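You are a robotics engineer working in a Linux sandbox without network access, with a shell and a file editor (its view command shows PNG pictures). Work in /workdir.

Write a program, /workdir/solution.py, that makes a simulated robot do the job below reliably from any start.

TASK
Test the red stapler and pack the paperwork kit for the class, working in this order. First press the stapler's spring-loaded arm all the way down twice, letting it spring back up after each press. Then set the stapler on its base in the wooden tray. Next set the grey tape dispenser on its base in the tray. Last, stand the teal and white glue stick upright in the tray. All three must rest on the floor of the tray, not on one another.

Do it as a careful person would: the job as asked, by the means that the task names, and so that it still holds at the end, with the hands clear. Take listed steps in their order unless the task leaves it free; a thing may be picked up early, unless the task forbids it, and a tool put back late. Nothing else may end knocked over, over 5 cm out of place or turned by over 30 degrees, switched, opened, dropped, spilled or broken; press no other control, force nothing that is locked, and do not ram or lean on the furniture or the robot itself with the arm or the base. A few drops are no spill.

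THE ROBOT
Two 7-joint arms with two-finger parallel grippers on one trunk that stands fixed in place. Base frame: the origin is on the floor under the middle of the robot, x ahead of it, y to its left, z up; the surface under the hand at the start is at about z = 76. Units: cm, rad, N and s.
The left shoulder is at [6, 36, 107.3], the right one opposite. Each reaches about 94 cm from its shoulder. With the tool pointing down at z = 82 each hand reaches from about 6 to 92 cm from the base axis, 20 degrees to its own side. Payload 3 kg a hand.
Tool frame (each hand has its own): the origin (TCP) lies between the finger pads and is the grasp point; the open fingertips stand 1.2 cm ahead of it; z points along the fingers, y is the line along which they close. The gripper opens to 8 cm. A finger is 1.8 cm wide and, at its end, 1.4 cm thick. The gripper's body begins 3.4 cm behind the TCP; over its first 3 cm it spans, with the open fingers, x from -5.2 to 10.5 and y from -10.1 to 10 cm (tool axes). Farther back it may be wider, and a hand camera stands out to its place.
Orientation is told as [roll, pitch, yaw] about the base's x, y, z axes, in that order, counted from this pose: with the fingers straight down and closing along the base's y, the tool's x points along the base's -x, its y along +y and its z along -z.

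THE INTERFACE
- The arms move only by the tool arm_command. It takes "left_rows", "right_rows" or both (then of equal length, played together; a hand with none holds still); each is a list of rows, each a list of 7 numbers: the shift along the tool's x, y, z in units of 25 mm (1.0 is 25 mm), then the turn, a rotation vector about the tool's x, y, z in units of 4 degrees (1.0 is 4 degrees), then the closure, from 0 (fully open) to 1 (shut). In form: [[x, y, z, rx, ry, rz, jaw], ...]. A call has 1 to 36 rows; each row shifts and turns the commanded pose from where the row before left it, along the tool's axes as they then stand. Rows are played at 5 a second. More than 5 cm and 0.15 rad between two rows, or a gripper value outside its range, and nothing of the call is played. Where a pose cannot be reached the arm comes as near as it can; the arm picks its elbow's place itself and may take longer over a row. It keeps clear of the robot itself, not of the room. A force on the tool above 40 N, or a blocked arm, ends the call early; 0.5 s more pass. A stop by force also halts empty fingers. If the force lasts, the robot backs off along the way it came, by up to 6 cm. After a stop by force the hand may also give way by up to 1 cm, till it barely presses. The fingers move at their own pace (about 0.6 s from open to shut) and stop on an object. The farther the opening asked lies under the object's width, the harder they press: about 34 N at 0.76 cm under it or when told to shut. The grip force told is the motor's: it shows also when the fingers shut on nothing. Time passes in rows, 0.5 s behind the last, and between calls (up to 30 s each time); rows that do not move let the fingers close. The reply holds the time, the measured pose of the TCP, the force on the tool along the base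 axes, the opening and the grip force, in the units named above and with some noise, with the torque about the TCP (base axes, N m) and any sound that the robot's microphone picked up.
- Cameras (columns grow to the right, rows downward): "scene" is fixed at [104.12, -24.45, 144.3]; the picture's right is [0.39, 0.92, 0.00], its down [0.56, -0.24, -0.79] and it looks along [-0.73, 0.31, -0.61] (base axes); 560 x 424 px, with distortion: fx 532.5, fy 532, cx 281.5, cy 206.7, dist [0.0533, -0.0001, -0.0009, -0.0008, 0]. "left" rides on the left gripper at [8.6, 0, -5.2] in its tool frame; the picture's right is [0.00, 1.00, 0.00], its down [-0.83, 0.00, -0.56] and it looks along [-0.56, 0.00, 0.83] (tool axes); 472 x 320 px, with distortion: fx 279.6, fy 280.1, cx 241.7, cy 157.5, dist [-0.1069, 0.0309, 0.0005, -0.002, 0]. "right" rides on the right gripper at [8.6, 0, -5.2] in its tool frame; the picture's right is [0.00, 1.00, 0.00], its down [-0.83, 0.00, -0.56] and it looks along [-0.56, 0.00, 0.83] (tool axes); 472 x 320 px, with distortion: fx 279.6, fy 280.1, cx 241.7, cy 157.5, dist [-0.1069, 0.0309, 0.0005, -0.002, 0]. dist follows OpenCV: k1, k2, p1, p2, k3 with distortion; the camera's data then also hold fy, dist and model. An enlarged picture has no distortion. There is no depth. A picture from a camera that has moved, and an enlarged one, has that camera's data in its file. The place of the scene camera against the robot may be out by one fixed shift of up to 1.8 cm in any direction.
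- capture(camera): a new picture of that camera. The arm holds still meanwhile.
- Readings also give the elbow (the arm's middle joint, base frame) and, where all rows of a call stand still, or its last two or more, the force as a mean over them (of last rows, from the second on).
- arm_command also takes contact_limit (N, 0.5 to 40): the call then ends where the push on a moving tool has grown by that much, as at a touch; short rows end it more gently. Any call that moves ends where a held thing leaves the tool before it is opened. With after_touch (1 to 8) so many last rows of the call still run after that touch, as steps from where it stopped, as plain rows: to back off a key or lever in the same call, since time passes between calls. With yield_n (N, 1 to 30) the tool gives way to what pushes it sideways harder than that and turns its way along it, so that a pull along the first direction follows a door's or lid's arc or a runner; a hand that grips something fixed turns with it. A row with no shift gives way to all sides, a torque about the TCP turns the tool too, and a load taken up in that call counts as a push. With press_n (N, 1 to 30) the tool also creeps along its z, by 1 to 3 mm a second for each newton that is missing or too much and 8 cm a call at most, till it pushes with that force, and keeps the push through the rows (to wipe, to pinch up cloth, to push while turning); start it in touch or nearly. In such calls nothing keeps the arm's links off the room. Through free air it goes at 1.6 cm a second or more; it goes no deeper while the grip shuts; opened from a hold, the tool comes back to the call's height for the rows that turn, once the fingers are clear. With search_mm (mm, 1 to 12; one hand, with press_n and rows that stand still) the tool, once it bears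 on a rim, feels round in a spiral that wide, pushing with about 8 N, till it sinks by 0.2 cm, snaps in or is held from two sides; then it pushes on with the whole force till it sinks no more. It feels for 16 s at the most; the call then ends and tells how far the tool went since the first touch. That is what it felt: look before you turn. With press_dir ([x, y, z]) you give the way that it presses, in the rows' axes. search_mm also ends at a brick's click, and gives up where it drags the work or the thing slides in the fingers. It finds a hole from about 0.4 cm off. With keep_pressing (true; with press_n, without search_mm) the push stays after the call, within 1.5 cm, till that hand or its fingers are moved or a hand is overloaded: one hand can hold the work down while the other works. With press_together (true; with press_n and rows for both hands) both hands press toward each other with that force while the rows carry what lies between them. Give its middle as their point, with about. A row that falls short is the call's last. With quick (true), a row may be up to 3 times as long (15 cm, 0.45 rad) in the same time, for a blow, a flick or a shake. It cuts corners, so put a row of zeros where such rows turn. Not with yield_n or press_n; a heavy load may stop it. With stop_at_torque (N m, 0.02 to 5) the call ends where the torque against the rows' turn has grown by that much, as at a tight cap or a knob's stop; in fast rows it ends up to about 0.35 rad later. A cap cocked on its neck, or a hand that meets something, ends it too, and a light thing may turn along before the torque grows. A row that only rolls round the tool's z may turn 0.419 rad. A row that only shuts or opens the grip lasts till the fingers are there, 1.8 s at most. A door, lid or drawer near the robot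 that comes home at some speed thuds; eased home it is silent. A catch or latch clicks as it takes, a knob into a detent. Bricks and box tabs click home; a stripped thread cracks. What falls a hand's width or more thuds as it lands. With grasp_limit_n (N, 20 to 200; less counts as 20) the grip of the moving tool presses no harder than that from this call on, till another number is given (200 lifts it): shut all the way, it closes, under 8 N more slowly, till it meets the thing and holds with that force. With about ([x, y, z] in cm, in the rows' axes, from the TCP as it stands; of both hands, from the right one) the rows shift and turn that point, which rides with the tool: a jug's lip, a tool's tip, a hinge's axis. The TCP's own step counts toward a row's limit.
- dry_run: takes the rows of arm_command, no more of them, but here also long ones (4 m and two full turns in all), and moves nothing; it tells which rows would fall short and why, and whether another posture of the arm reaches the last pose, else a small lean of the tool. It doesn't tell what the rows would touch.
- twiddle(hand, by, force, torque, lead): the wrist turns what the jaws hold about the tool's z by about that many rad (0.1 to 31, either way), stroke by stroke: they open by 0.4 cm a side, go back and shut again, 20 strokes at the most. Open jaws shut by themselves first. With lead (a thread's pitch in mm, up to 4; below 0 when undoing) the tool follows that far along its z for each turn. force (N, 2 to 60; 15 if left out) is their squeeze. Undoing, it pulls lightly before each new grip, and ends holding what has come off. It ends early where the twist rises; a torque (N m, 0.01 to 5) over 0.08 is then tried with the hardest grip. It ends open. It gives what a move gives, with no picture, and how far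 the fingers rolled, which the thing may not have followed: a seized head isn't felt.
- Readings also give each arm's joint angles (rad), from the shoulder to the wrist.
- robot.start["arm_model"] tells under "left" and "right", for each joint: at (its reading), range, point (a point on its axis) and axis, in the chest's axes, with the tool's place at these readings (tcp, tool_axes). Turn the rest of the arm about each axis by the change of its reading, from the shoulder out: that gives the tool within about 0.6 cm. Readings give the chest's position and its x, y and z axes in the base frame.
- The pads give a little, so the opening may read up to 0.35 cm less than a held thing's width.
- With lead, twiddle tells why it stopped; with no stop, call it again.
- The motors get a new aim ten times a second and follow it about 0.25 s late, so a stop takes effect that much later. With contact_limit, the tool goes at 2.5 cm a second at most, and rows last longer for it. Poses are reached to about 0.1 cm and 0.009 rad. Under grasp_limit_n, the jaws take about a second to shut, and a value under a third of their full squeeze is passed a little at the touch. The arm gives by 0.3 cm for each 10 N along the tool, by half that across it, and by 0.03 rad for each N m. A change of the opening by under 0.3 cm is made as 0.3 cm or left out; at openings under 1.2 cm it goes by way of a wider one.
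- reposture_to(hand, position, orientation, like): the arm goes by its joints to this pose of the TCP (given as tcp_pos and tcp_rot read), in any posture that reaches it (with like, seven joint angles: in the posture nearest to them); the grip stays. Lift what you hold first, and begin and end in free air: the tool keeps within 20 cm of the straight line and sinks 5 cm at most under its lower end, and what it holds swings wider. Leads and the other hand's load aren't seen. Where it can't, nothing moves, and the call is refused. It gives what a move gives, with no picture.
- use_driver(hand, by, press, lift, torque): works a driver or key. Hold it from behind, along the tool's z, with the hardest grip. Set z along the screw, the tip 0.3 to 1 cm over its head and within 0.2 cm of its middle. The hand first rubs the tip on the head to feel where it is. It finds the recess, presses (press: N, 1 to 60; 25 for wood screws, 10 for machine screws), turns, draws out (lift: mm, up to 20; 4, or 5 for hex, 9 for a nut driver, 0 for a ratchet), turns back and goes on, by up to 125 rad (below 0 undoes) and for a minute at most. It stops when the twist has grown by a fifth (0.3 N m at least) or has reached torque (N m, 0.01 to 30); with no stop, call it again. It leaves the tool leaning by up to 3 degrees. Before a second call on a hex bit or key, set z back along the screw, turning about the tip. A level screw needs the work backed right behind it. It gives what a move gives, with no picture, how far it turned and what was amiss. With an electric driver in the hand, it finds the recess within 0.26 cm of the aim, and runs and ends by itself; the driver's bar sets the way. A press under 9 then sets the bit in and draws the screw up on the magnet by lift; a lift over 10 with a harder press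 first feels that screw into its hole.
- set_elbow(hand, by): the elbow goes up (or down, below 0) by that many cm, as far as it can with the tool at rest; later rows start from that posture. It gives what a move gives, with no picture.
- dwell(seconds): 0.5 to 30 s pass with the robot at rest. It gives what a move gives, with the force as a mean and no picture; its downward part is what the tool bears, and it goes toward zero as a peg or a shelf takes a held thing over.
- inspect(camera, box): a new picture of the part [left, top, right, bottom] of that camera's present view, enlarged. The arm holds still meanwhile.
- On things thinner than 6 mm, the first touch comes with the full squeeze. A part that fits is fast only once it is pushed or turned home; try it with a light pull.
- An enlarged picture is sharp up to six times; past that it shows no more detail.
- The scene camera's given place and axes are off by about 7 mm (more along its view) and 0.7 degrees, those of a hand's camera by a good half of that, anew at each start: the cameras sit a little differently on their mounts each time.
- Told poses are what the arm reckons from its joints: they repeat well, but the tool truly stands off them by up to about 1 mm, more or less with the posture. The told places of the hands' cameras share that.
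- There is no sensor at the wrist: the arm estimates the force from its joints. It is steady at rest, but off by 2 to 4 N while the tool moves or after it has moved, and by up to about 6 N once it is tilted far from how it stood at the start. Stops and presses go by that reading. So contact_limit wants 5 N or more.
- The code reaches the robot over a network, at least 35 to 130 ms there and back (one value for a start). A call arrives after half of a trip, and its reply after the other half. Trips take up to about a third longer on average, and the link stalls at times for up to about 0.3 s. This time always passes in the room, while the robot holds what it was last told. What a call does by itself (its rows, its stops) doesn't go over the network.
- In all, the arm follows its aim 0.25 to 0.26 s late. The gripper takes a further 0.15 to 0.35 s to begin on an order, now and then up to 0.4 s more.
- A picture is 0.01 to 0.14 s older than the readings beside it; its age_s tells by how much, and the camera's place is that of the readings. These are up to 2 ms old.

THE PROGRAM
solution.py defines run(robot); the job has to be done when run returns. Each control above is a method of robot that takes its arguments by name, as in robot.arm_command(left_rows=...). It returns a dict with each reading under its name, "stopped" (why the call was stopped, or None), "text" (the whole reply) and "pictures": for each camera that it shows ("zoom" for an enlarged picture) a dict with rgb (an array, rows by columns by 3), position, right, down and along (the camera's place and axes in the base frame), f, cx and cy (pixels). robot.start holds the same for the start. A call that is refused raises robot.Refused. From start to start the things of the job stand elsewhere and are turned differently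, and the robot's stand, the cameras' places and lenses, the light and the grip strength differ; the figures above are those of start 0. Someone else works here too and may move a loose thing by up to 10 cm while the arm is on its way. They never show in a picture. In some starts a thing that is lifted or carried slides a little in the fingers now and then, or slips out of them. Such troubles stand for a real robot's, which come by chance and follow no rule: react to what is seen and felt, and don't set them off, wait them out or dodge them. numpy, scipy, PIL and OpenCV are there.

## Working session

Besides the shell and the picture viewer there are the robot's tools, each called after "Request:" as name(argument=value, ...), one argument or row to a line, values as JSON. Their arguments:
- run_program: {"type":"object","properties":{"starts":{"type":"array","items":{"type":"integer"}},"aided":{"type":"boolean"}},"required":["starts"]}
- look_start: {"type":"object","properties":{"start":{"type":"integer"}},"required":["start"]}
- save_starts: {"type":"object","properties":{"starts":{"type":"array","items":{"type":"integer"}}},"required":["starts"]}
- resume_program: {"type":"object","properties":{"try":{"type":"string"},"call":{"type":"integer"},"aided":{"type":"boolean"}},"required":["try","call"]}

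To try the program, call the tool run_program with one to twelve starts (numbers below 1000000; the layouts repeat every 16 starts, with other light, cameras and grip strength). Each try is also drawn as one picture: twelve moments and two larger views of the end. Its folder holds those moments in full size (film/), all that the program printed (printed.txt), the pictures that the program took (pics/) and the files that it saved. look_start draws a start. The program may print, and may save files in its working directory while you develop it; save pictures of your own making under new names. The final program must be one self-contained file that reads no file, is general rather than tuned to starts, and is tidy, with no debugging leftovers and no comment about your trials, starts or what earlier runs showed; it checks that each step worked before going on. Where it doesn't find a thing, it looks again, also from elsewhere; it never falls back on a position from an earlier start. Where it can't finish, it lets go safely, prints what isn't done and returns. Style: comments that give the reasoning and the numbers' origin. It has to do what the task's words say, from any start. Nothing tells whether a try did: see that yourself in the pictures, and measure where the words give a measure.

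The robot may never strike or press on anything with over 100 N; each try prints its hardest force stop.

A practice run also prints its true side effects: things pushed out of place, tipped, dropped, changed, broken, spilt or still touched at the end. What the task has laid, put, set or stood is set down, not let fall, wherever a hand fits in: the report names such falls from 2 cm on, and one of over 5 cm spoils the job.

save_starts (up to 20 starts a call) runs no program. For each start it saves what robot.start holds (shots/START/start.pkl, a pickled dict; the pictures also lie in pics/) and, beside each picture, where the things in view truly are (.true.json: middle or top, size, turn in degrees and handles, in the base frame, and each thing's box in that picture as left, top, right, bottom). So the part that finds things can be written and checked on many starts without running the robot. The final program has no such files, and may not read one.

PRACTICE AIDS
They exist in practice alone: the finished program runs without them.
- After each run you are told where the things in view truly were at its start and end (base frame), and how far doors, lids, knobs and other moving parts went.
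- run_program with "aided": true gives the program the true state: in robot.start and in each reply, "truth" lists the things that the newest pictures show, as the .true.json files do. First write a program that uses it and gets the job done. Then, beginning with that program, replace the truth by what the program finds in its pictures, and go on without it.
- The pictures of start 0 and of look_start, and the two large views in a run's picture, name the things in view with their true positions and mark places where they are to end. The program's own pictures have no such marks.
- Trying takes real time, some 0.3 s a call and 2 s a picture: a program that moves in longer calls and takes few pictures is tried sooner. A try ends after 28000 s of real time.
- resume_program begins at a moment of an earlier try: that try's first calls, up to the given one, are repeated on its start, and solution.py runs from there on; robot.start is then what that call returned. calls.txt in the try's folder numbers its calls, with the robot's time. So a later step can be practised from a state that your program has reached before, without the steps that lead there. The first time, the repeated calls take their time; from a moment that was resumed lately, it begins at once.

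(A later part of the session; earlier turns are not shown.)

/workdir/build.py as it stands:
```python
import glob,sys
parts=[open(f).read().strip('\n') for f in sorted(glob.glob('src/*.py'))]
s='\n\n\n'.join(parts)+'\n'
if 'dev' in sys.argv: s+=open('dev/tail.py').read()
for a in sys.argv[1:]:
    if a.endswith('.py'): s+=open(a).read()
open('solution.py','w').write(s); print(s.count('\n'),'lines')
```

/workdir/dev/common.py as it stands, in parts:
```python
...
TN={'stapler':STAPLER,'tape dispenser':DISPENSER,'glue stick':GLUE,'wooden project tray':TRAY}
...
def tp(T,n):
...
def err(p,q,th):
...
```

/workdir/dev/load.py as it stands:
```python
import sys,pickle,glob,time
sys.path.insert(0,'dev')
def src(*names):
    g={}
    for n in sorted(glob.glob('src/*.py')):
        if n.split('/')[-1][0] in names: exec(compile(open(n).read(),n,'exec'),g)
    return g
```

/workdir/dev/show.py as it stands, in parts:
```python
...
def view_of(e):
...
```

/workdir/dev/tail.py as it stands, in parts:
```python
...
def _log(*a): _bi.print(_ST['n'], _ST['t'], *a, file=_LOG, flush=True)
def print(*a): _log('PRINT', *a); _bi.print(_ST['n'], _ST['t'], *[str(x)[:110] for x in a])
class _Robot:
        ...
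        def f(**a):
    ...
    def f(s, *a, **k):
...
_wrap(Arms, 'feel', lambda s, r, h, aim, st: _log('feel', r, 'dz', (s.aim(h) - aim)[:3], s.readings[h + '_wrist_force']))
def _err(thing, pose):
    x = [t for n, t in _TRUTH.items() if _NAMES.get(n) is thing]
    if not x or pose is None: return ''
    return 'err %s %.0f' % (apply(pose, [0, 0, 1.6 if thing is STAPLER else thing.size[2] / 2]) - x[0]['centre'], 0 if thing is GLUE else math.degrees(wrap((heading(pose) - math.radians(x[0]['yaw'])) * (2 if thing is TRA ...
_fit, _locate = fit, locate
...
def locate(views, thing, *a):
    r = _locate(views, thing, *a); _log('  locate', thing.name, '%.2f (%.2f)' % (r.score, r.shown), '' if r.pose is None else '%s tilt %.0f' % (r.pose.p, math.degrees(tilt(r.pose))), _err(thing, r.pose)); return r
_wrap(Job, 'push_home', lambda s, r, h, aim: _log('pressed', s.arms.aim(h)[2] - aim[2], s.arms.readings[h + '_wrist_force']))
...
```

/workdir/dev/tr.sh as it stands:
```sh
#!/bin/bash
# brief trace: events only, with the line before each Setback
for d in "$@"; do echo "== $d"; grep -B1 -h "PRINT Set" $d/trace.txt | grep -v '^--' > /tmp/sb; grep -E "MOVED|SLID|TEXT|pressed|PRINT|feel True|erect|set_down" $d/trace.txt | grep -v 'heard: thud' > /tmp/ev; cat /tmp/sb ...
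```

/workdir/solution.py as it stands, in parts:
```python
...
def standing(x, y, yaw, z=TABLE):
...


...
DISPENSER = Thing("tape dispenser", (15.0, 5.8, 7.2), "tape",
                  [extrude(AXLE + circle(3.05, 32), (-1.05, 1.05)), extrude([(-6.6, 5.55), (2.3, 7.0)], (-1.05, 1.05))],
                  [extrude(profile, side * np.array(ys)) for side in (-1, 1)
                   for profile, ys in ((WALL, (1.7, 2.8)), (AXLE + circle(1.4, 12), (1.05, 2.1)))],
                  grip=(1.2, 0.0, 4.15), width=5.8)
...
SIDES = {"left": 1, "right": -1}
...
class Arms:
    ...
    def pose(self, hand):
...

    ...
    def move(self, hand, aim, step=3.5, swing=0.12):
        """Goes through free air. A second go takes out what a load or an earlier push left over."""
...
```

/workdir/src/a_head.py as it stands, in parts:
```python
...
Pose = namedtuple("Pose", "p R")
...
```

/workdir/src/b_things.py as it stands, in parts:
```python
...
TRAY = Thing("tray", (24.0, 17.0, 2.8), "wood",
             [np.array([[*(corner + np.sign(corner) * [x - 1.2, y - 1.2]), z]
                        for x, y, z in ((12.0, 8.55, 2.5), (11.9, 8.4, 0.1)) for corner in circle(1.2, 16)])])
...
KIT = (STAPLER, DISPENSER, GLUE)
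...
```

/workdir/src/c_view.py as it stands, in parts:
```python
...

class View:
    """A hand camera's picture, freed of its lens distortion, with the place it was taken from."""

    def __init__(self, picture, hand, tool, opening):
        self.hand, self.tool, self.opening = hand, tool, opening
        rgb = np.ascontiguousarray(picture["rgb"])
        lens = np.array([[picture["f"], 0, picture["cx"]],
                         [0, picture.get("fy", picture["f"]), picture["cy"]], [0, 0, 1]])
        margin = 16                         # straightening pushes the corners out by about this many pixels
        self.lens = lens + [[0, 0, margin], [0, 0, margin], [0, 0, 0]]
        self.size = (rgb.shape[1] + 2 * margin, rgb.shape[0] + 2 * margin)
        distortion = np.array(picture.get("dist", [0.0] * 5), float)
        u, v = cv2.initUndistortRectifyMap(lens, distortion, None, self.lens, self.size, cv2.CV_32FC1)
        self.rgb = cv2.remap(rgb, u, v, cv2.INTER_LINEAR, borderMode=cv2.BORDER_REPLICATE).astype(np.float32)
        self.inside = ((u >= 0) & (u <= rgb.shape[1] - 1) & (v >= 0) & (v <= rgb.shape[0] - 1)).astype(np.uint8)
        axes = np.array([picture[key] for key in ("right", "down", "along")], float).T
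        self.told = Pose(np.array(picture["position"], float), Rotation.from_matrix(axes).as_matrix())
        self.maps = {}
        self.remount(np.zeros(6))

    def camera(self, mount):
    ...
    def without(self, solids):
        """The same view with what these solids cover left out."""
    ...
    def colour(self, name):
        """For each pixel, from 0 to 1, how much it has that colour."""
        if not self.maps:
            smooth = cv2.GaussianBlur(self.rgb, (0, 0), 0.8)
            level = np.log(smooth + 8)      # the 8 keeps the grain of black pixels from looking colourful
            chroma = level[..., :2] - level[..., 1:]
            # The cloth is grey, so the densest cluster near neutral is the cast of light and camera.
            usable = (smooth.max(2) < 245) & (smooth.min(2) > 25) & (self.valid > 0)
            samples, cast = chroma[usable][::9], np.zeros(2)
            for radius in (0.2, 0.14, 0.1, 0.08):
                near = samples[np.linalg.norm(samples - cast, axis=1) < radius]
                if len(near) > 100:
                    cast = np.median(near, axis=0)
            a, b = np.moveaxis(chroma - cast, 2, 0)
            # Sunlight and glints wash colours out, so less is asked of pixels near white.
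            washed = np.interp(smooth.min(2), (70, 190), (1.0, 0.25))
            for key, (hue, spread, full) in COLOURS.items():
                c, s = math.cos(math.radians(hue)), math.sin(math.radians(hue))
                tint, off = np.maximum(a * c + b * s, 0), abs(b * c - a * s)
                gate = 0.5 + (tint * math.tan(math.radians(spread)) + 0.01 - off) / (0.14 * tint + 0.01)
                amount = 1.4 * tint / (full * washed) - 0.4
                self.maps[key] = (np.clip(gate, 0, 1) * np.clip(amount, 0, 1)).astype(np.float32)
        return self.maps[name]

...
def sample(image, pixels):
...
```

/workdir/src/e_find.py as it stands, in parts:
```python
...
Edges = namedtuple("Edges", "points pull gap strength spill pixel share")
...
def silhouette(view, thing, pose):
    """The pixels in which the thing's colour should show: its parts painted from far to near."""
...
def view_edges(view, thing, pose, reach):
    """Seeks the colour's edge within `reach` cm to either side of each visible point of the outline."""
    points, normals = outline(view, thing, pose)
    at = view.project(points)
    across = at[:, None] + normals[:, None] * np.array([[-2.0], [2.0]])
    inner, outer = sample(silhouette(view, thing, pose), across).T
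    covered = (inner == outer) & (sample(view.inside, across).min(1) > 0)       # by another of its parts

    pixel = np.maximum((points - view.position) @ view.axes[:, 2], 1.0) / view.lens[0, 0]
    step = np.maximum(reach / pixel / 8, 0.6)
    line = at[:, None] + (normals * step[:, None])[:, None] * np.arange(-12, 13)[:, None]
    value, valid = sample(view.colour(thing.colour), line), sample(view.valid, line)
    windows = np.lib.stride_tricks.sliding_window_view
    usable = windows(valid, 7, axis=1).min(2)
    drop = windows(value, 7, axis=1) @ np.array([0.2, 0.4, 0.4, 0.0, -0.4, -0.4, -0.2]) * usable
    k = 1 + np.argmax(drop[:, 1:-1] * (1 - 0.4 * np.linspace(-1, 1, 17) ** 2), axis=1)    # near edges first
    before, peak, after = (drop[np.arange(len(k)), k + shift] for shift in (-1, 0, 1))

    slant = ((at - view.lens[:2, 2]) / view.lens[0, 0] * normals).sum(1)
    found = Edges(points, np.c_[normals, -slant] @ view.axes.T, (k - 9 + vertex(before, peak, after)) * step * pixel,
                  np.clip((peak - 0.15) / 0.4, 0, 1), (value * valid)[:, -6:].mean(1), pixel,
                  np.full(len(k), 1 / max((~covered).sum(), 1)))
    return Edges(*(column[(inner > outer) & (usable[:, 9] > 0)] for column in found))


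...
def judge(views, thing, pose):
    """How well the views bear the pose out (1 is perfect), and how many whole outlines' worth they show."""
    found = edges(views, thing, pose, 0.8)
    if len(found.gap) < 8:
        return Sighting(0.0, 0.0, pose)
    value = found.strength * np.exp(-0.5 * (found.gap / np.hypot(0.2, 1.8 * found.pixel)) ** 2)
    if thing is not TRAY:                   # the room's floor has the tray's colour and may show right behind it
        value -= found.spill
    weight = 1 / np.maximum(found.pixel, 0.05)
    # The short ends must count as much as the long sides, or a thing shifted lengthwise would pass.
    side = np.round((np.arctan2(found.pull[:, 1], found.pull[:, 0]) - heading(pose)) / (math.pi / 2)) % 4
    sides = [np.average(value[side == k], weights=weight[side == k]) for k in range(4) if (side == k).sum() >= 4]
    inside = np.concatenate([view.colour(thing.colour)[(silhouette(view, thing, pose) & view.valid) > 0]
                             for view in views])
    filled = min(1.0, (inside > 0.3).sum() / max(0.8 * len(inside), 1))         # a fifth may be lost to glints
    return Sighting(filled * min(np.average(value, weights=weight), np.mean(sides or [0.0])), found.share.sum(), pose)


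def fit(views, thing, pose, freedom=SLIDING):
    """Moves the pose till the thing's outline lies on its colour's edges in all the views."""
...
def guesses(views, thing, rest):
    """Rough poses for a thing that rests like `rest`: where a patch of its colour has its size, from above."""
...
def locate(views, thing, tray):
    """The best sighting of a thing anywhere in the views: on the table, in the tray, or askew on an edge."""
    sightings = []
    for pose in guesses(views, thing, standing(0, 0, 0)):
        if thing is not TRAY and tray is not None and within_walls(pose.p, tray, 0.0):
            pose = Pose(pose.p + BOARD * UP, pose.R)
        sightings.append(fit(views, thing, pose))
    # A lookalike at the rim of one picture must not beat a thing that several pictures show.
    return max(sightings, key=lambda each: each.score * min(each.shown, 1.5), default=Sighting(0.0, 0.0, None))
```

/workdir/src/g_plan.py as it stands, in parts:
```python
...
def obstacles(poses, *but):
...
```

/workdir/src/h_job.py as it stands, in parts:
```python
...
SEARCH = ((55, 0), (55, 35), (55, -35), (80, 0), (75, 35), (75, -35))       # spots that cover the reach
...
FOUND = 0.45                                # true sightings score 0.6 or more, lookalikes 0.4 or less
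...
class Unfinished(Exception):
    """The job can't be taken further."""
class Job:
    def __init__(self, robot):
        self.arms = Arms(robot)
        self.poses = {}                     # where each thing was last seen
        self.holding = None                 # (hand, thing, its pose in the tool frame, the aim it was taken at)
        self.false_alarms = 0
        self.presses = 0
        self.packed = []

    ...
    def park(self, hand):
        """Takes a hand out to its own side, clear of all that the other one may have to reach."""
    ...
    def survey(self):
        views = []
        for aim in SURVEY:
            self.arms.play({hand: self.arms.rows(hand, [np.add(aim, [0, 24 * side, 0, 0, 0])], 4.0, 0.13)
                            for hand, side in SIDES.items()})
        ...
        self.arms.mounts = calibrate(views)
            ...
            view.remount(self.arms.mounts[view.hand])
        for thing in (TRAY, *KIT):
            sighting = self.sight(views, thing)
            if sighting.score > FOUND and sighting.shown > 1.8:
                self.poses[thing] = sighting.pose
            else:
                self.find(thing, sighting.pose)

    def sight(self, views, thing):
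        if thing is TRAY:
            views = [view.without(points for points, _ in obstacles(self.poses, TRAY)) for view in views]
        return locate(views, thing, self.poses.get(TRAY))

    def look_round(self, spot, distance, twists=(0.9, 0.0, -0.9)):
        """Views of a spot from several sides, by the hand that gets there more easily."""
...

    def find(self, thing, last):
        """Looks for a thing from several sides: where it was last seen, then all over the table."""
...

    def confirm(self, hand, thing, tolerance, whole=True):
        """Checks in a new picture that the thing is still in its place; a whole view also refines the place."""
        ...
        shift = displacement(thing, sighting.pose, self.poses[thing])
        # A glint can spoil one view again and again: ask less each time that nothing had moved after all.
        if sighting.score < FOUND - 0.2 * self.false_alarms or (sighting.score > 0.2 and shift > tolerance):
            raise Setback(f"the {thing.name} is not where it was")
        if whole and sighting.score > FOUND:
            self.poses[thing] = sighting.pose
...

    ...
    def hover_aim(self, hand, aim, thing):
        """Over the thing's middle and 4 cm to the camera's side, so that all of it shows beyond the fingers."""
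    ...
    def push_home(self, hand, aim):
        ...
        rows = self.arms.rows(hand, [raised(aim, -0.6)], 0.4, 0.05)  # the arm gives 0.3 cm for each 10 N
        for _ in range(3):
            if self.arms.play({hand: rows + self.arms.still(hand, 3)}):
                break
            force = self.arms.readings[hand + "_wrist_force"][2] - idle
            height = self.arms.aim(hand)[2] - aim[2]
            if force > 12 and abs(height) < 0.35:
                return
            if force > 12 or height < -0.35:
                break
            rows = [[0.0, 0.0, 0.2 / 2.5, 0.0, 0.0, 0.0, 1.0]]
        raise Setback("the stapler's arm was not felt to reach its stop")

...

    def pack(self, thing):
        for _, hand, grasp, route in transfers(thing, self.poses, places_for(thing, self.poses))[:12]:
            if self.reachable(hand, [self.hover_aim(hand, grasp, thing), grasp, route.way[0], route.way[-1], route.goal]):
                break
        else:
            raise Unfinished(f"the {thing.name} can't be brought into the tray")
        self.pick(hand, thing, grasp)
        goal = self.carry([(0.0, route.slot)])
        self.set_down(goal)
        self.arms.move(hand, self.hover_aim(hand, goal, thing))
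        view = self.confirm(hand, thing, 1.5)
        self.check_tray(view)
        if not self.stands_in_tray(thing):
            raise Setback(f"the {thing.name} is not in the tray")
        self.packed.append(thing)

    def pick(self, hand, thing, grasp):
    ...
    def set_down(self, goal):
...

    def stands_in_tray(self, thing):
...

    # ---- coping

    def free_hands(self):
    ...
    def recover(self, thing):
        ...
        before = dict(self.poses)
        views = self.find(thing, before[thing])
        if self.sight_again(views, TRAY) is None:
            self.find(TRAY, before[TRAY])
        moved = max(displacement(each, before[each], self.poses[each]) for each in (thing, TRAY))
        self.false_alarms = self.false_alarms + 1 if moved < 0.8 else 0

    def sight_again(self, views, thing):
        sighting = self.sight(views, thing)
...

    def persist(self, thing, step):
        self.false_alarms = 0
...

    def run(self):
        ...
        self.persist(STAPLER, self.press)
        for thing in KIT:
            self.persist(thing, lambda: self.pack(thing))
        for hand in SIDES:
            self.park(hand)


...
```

View /workdir/pics/m.png

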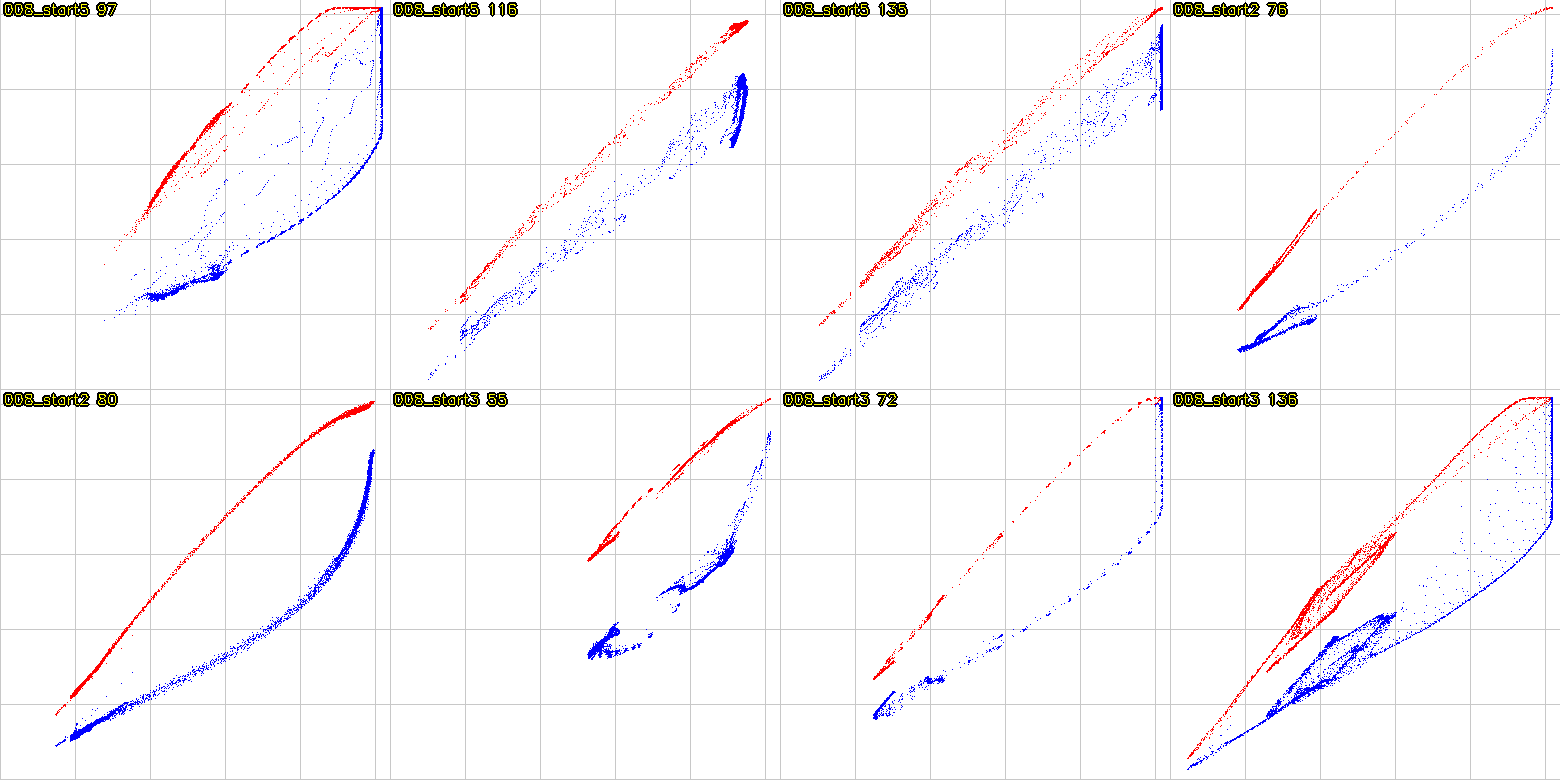

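```bash
cd /workdir && cp -r src old/src2 && python3 - <<'E'
import re
p='src/c_view.py'; s=open(p).read()
s=s.replace('''            smooth = cv2.GaussianBlur(self.rgb, (0, 0), 0.8)
            level = np.log(smooth + 8)      # the 8 keeps the grain of black pixels from looking colourful
''','''            smooth = cv2.GaussianBlur(self.rgb, (0, 0), 0.8)
            # The 8 keeps the grain of black pixels from looking colourful. The second term undoes the
            # camera's soft clipping near white, which would turn the hue.
            level = np.log(smooth + 8) - np.log(1 - (np.minimum(smooth, 250) / 256) ** KNEE) / KNEE
''')
s=s.replace('''washed = np.interp(smooth.min(2), (70, 190), (1.0, 0.25))''','''washed = np.interp(smooth.min(2), (70, 190), (1.0, WASH))''')
s=s.replace('''        self.maps = {}
''','''        self.maps = {}
        self.clipped = (self.rgb[..., :2].min(2) > 249).astype(np.uint8)        # no hue can be told there
''')
s=s.replace('''

class View:''','''
KNEE, WASH = 5, 0.25


class View:''',1)
open(p,'w').write(s)
p='src/e_find.py'; s=open(p).read()
s=s.replace('''    return Edges(*(column[(inner > outer) & (usable[:, 9] > 0)] for column in found))''','''    blind = (sample(view.clipped, line[:, 4:11]).max(1) > 0) & (value[:, 4:11].min(1) < 0.3)
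    if thing is TRAY:                       # the room's floor has its colour and shows behind the robot's side
        blind |= (found.spill > 0.5) & (found.pull[:, 0] < -0.3)
    return Edges(*(column[(inner > outer) & (usable[:, 9] > 0) & ~blind] for column in found))''')
s=s.replace('''    inside = np.concatenate([view.colour(thing.colour)[(silhouette(view, thing, pose) & view.valid) > 0]
                             for view in views])''','''    inside = np.concatenate([view.colour(thing.colour)[silhouette(view, thing, pose) * view.valid > view.clipped]
                             for view in views])''')
open(p,'w').write(s)
E
cat > dev/t13.py <<'E'
import sys,glob
from show import *
import common
G=fit.__globals__
for a in sys.argv[1:]:
    if '=' in a: k,v=a.split('='); G[k]=eval(v)
R={}; bad=[]
for d in sorted(glob.glob('runs/00[7-9]_*')+glob.glob('runs/01*')):
    try: L=pickle.load(open(d+'/log.pkl','rb'))
    except: continue
    tr=open(d+'/trace.txt').read().split('\n'); by={e['n']:e for e in L}
    for l in tr:
        w=l.split()
        if len(w)>4 and w[2]=='fit' and w[3] in('confirm','check_tray'):
            e=by[int(w[0])]; name=[k for k in TN if TN[k].name.startswith(w[4])][0]; th=TN[name]
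            if name not in e['truth']: continue
            p=Pose(*e['poses'][th.name]); q=tp(e['truth'],name)
            if np.abs(err(p,q,th)[:2]).max()>1.2: continue
            v=view_of(e)
            if th is TRAY:
                P={t:Pose(*e['poses'][t.name]) for t in KIT}
                if e['tag']=='check_hold':
                    for n,t in TN.items():
                        if t is not TRAY and n in e['truth']: P[t]=tp(e['truth'],n)
                v=v.without(pt for pt,_ in obstacles(P))
            s=fit([v],th,p); key=th.name+(' part' if s.shown<.55 else '')
            if th is TRAY and s.shown<.12: continue
            R.setdefault(key,[]).append([s.score,*abs(err(s.pose,q,th))])
            if s.score<.55: bad.append('%s:%s:%s %.2f(%.2f)'%(d[5:],w[0],name[:4],s.score,s.shown))
for k in sorted(R):
    a=np.array(R[k]); print('%-20s n%3d score min %.2f p10 %.2f med %.2f | err p90'%(k,len(a),*np.percentile(a[:,0],[0,10,50])),np.percentile(a[:,1:],90,axis=0),'max',a[:,1:].max(0))
print(*bad,sep='  ')
E
python3 dev/t13.py KNEE=200; python3 dev/t13.py KNEE=6;  python3 dev/t13.py KNEE=4;python3 dev/t13.py KNEE=5 WASH=.45
```

```text
glue stick           n 26 score min 0.74 p10 0.83 med 0.95 | err p90 [0.18 0.18 0.  ] max [0.28 0.33 0.  ]
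glue stick part      n  2 score min 0.98 p10 0.98 med 0.98 | err p90 [0.06 0.11 0.  ] max [0.07 0.13 0.  ]
stapler              n 68 score min 0.88 p10 0.91 med 0.95 | err p90 [0.24 0.15 0.73] max [1.13 0.89 3.35]
stapler part         n 21 score min 0.77 p10 0.86 med 0.95 | err p90 [0.64 0.17 1.05] max [0.67 0.25 3.96]
tape dispenser       n 29 score min 0.47 p10 0.63 med 0.87 | err p90 [0.42 0.08 0.66] max [0.53 0.1  0.76]
tape dispenser part  n  9 score min 0.00 p10 0.12 med 0.88 | err p90 [0.51 0.19 3.21] max [ 0.59  0.62 10.22]
tray                 n  7 score min 0.84 p10 0.86 med 0.94 | err p90 [0.38 0.16 0.34] max [0.48 0.17 0.54]
tray part            n 50 score min 0.70 p10 0.82 med 0.97 | err p90 [0.28 0.27 0.73] max [0.76 0.77 3.92]
008_start3:97:tape 0.47(0.70)  008_start5:116:tape 0.15(0.30)  008_start5:133:tape 0.51(1.00)  008_start5:135:tape 0.00(0.00)
glue stick           n 26 score min 0.74 p10 0.83 med 0.95 | err p90 [0.25 0.18 0.  ] max [0.29 0.33 0.  ]
glue stick part      n  2 score min 0.97 p10 0.97 med 0.98 | err p90 [0.07 0.11 0.  ] max [0.07 0.13 0.  ]
stapler              n 69 score min 0.90 p10 0.92 med 0.95 | err p90 [0.25 0.16 0.76] max [1.13 0.89 3.63]
stapler part         n 20 score min 0.87 p10 0.89 med 0.95 | err p90 [0.65 0.19 1.23] max [0.69 0.27 4.14]
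tape dispenser       n 29 score min 0.49 p10 0.71 med 0.87 | err p90 [0.41 0.07 0.72] max [0.53 0.1  0.78]
tape dispenser part  n  9 score min 0.00 p10 0.39 med 0.88 | err p90 [0.36 0.13 1.57] max [0.42 0.32 2.8 ]
tray                 n  6 score min 0.90 p10 0.91 med 0.92 | err p90 [0.29 0.13 0.18] max [0.34 0.16 0.19]
tray part            n 51 score min 0.79 p10 0.84 med 0.96 | err p90 [0.28 0.22 0.7 ] max [0.76 0.54 1.98]
008_start3:97:tape 0.49(0.71)  008_start3:99:tape 0.48(0.19)  008_start5:135:tape 0.00(0.00)
glue stick           n 26 score min 0.74 p10 0.82 med 0.95 | err p90 [0.26 0.18 0.  ] max [0.29 0.33 0.  ]
glue stick part      n  2 score min 0.97 p10 0.97 med 0.98 | err p90 [0.07 0.11 0.  ] max [0.07 0.13 0.  ]
stapler              n 68 score min 0.89 p10 0.92 med 0.96 | err p90 [0.24 0.17 0.8 ] max [1.13 0.89 3.74]
stapler part         n 21 score min 0.87 p10 0.89 med 0.96 | err p90 [0.55 0.18 1.32] max [0.74 0.27 4.23]
tape dispenser       n 29 score min 0.51 p10 0.69 med 0.86 | err p90 [0.43 0.07 0.97] max [0.51 0.1  1.29]
tape dispenser part  n  9 score min 0.00 p10 0.47 med 0.88 | err p90 [0.43 0.16 2.08] max [0.49 0.3  2.55]
tray                 n  6 score min 0.91 p10 0.91 med 0.91 | err p90 [0.32 0.13 0.18] max [0.36 0.15 0.19]
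tray part            n 51 score min 0.76 p10 0.85 med 0.96 | err p90 [0.29 0.21 0.72] max [0.76 0.61 2.03]
008_start3:97:tape 0.51(0.71)  008_start5:135:tape 0.00(0.00)
glue stick           n 26 score min 0.74 p10 0.83 med 0.95 | err p90 [0.24 0.18 0.  ] max [0.28 0.33 0.  ]
glue stick part      n  2 score min 0.97 p10 0.97 med 0.98 | err p90 [0.06 0.11 0.  ] max [0.07 0.13 0.  ]
stapler              n 68 score min 0.83 p10 0.93 med 0.95 | err p90 [0.24 0.15 0.75] max [1.13 0.89 3.26]
stapler part         n 21 score min 0.81 p10 0.86 med 0.96 | err p90 [0.65 0.17 1.04] max [0.68 0.25 3.97]
tape dispenser       n 29 score min 0.49 p10 0.70 med 0.88 | err p90 [0.4  0.07 0.78] max [0.52 0.1  1.21]
tape dispenser part  n  9 score min 0.00 p10 0.47 med 0.88 | err p90 [0.38 0.12 1.53] max [0.42 0.29 2.57]
tray                 n  6 score min 0.91 p10 0.91 med 0.93 | err p90 [0.23 0.14 0.18] max [0.29 0.16 0.19]
tray part            n 51 score min 0.80 p10 0.85 med 0.97 | err p90 [0.26 0.24 0.68] max [0.76 0.47 1.6 ]
008_start3:97:tape 0.49(0.71)  008_start5:135:tape 0.00(0.00)
```

```bash
cd /workdir && python3 - <<'E'
p='src/c_view.py'; s=open(p).read()
s=s.replace('''
KNEE, WASH = 5, 0.25
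''','').replace('** KNEE) / KNEE','** 5) / 5').replace('(1.0, WASH)','(1.0, 0.45)')
s=s.replace('''        self.clipped = (self.rgb[..., :2].min(2) > 249).astype(np.uint8)        # no hue can be told there
''','''        self.glare = (self.rgb[..., :2].min(2) > 249).astype(np.uint8)
''')
open(p,'w').write(s)
p='src/e_find.py'; s=open(p).read()
s=s.replace('''    blind = (sample(view.clipped, line[:, 4:11]).max(1) > 0) & (value[:, 4:11].min(1) < 0.3)
    if thing is TRAY:                       # the room's floor has its colour and shows behind the robot's side
        blind |= (found.spill > 0.5) & (found.pull[:, 0] < -0.3)
    return Edges(*(column[(inner > outer) & (usable[:, 9] > 0) & ~blind] for column in found))''','''    telling = (inner > outer) & (usable[:, 9] > 0)
    if thing is DISPENSER:                  # in the sun, the pale tape glares white
        telling &= (sample(view.glare, line[:, 4:11]).max(1) == 0) | (value[:, 4:11].min(1) > 0.3)
    if thing is TRAY:                       # the room's floor has its colour and shows behind the robot's side
        telling &= (found.spill < 0.5) | (found.pull[:, 0] > -0.3)
    return Edges(*(column[telling] for column in found))''')
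s=s.replace('view.valid > view.clipped','view.valid > view.glare')
s=s.replace('''    if thing is not TRAY:                   # the room's floor has the tray's colour and may show right behind it
''','''    if thing is not TRAY:
''')
open(p,'w').write(s)
p='src/h_job.py'; s=open(p).read()
s=s.replace('''        # A glint can spoil one view again and again: ask less each time that nothing had moved after all.
        if sighting.score < FOUND - 0.2 * self.false_alarms or (sighting.score > 0.2 and shift > tolerance):
''','''        # A glint can spoil one view again and again: ask less each time that nothing had moved after all.
        missing = sighting.score < FOUND - 0.2 * self.false_alarms and (whole or sighting.shown > 0.1)
        if missing or (sighting.score > 0.2 and shift > tolerance):
''')
s=s.replace('''    def pack(self, thing):
        for _, hand''','''    def pack(self, thing):
        # What only fell into the tray is taken again and set down properly.
        if thing in self.packed and self.stands_in_tray(thing):
            return
        self.packed.discard(thing)
        for _, hand''')
s=s.replace('''        self.set_down(goal)
        self.arms.move(hand, self.hover_aim(hand, goal, thing))
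''','''        self.set_down(goal)
        self.packed.add(thing)
        self.arms.move(hand, self.hover_aim(hand, goal, thing))
''').replace('''is not in the tray")
        self.packed.append(thing)
''','''is not in the tray")
''').replace("self.packed = []","self.packed = set()")
s=s.replace('''    # ---- coping
''','''    def inspect(self):
        """Looks at the tray from several sides and strikes off what does not stand in it."""
        views = self.look_round(self.poses[TRAY].p, 36)
        for thing in (*KIT, TRAY):
            self.find(thing, views)
        self.packed = {thing for thing in self.packed if self.stands_in_tray(thing)}

    # ---- coping
''')
s=s.replace('''        for thing in (TRAY, *KIT):
            sighting = self.sight(views, thing)
            if sighting.score > FOUND and sighting.shown > 1.8:
                self.poses[thing] = sighting.pose
            else:
                self.find(thing, sighting.pose)

    def sight(self, views, thing):
        if thing is TRAY:
            views = [view.without(points for points, _ in obstacles(self.poses, TRAY)) for view in views]
        return locate(views, thing, self.poses.get(TRAY))
''','''        for thing in (TRAY, *KIT):
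            self.find(thing, views)

    def sight(self, views, thing):
        """Seeks a thing in the views. If they show it well and from more than one side, its pose is noted."""
        if thing is TRAY:
            views = [view.without(points for points, _ in obstacles(self.poses, TRAY)) for view in views]
        sighting = locate(views, thing, self.poses.get(TRAY))
        sure = sighting.score > FOUND and sighting.shown > (1.0 if thing is TRAY else 1.5)
        if sure:
            self.poses[thing] = sighting.pose
        return sure, sighting
''')
a=s.index('    def find(self'); b=s.index('    def confirm(')
s=s[:a]+'''    def find(self, thing, views=()):
        """Finds a thing in these views, else looks again: where it was last seen, then all over the table."""
        sure, sighting = self.sight(views, thing)
        if sure:
            return views
        last = self.poses.get(thing, sighting.pose)
        spots = [np.array(spot, float) for spot in SEARCH]
        if last is not None:
            spots = [last.p[:2]] + sorted(spots, key=lambda spot: np.linalg.norm(spot - last.p[:2]))
        for spot in spots:
            # What shows only at the rim of the views is looked at again from nearer by.
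            for distance, twists in ((36 if thing is TRAY else 30, (0.9, 0.0, -0.9)), (34, (-1.3, -0.4, 0.5))):
                views = self.look_round(spot, distance, twists)
                sure, sighting = self.sight(views, thing)
                if sure:
                    return views
                if sighting.score < 0.2:
                    break
                spot = sighting.pose.p[:2]
        raise Unfinished(f"the {thing.name} can't be found")

'''+s[b:]
a=s.index('        views = self.find(thing, before[thing])'); b=s.index('        moved = max(')
s=s[:a]+'''        self.find(TRAY, self.find(thing))
'''+s[b:]
a=s.index('    def sight_again'); b=s.index('    def persist')
s=s[:a]+s[b:]
s=s.replace('''        for thing in KIT:
            self.persist(thing, lambda: self.pack(thing))
        for hand in SIDES:
            self.park(hand)
''','''        for _ in range(3):
            for thing in KIT:
                self.persist(thing, lambda: self.pack(thing))
            self.persist(TRAY, self.inspect)
            if len(self.packed) == len(KIT):
                break
        else:
            raise Unfinished("the kit does not stay in the tray")
        for hand in SIDES:
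            self.park(hand)
''')
open(p,'w').write(s)
p='src/e_find.py'; s=open(p).read()
s=s.replace('''    for pose in guesses(views, thing, standing(0, 0, 0)):''','''    for pose in guesses(views, thing, standing(0, 0, 0)) if views else ():''')
open(p,'w').write(s)
p='dev/tail.py'; s=open(p).read()
s=s.replace("r = _locate(views, thing, *a); _log(","r = _locate(views, thing, *a); views and _log(")
s=s.replace("def _err(","""_ch = Job.check_hold
def _check_hold(s):
    h0 = s.holding[2]; r = _ch(s); _VIEWS[-1]['hold'] = (s.holding[1].name, tuple(h0))
    if r: _log('SEEN-SLIDE', s.holding[2].p - h0.p, np.degrees(Rotation.from_matrix(s.holding[2].R @ h0.R.T).as_rotvec()), _err(s.holding[1], s.poses[s.holding[1]]))
    return r
Job.check_hold = _check_hold
def _err(""")
open(p,'w').write(s)
E
sed -i 's/MOVED|SLID|TEXT|pressed|PRINT|feel True|erect|set_down/MOVED|SLID|TEXT|PRINT|erect/' dev/tr.sh
python3 build.py dev && python3 -c "import ast;ast.parse(open('solution.py').read())"
```

```text
1246 lines
```

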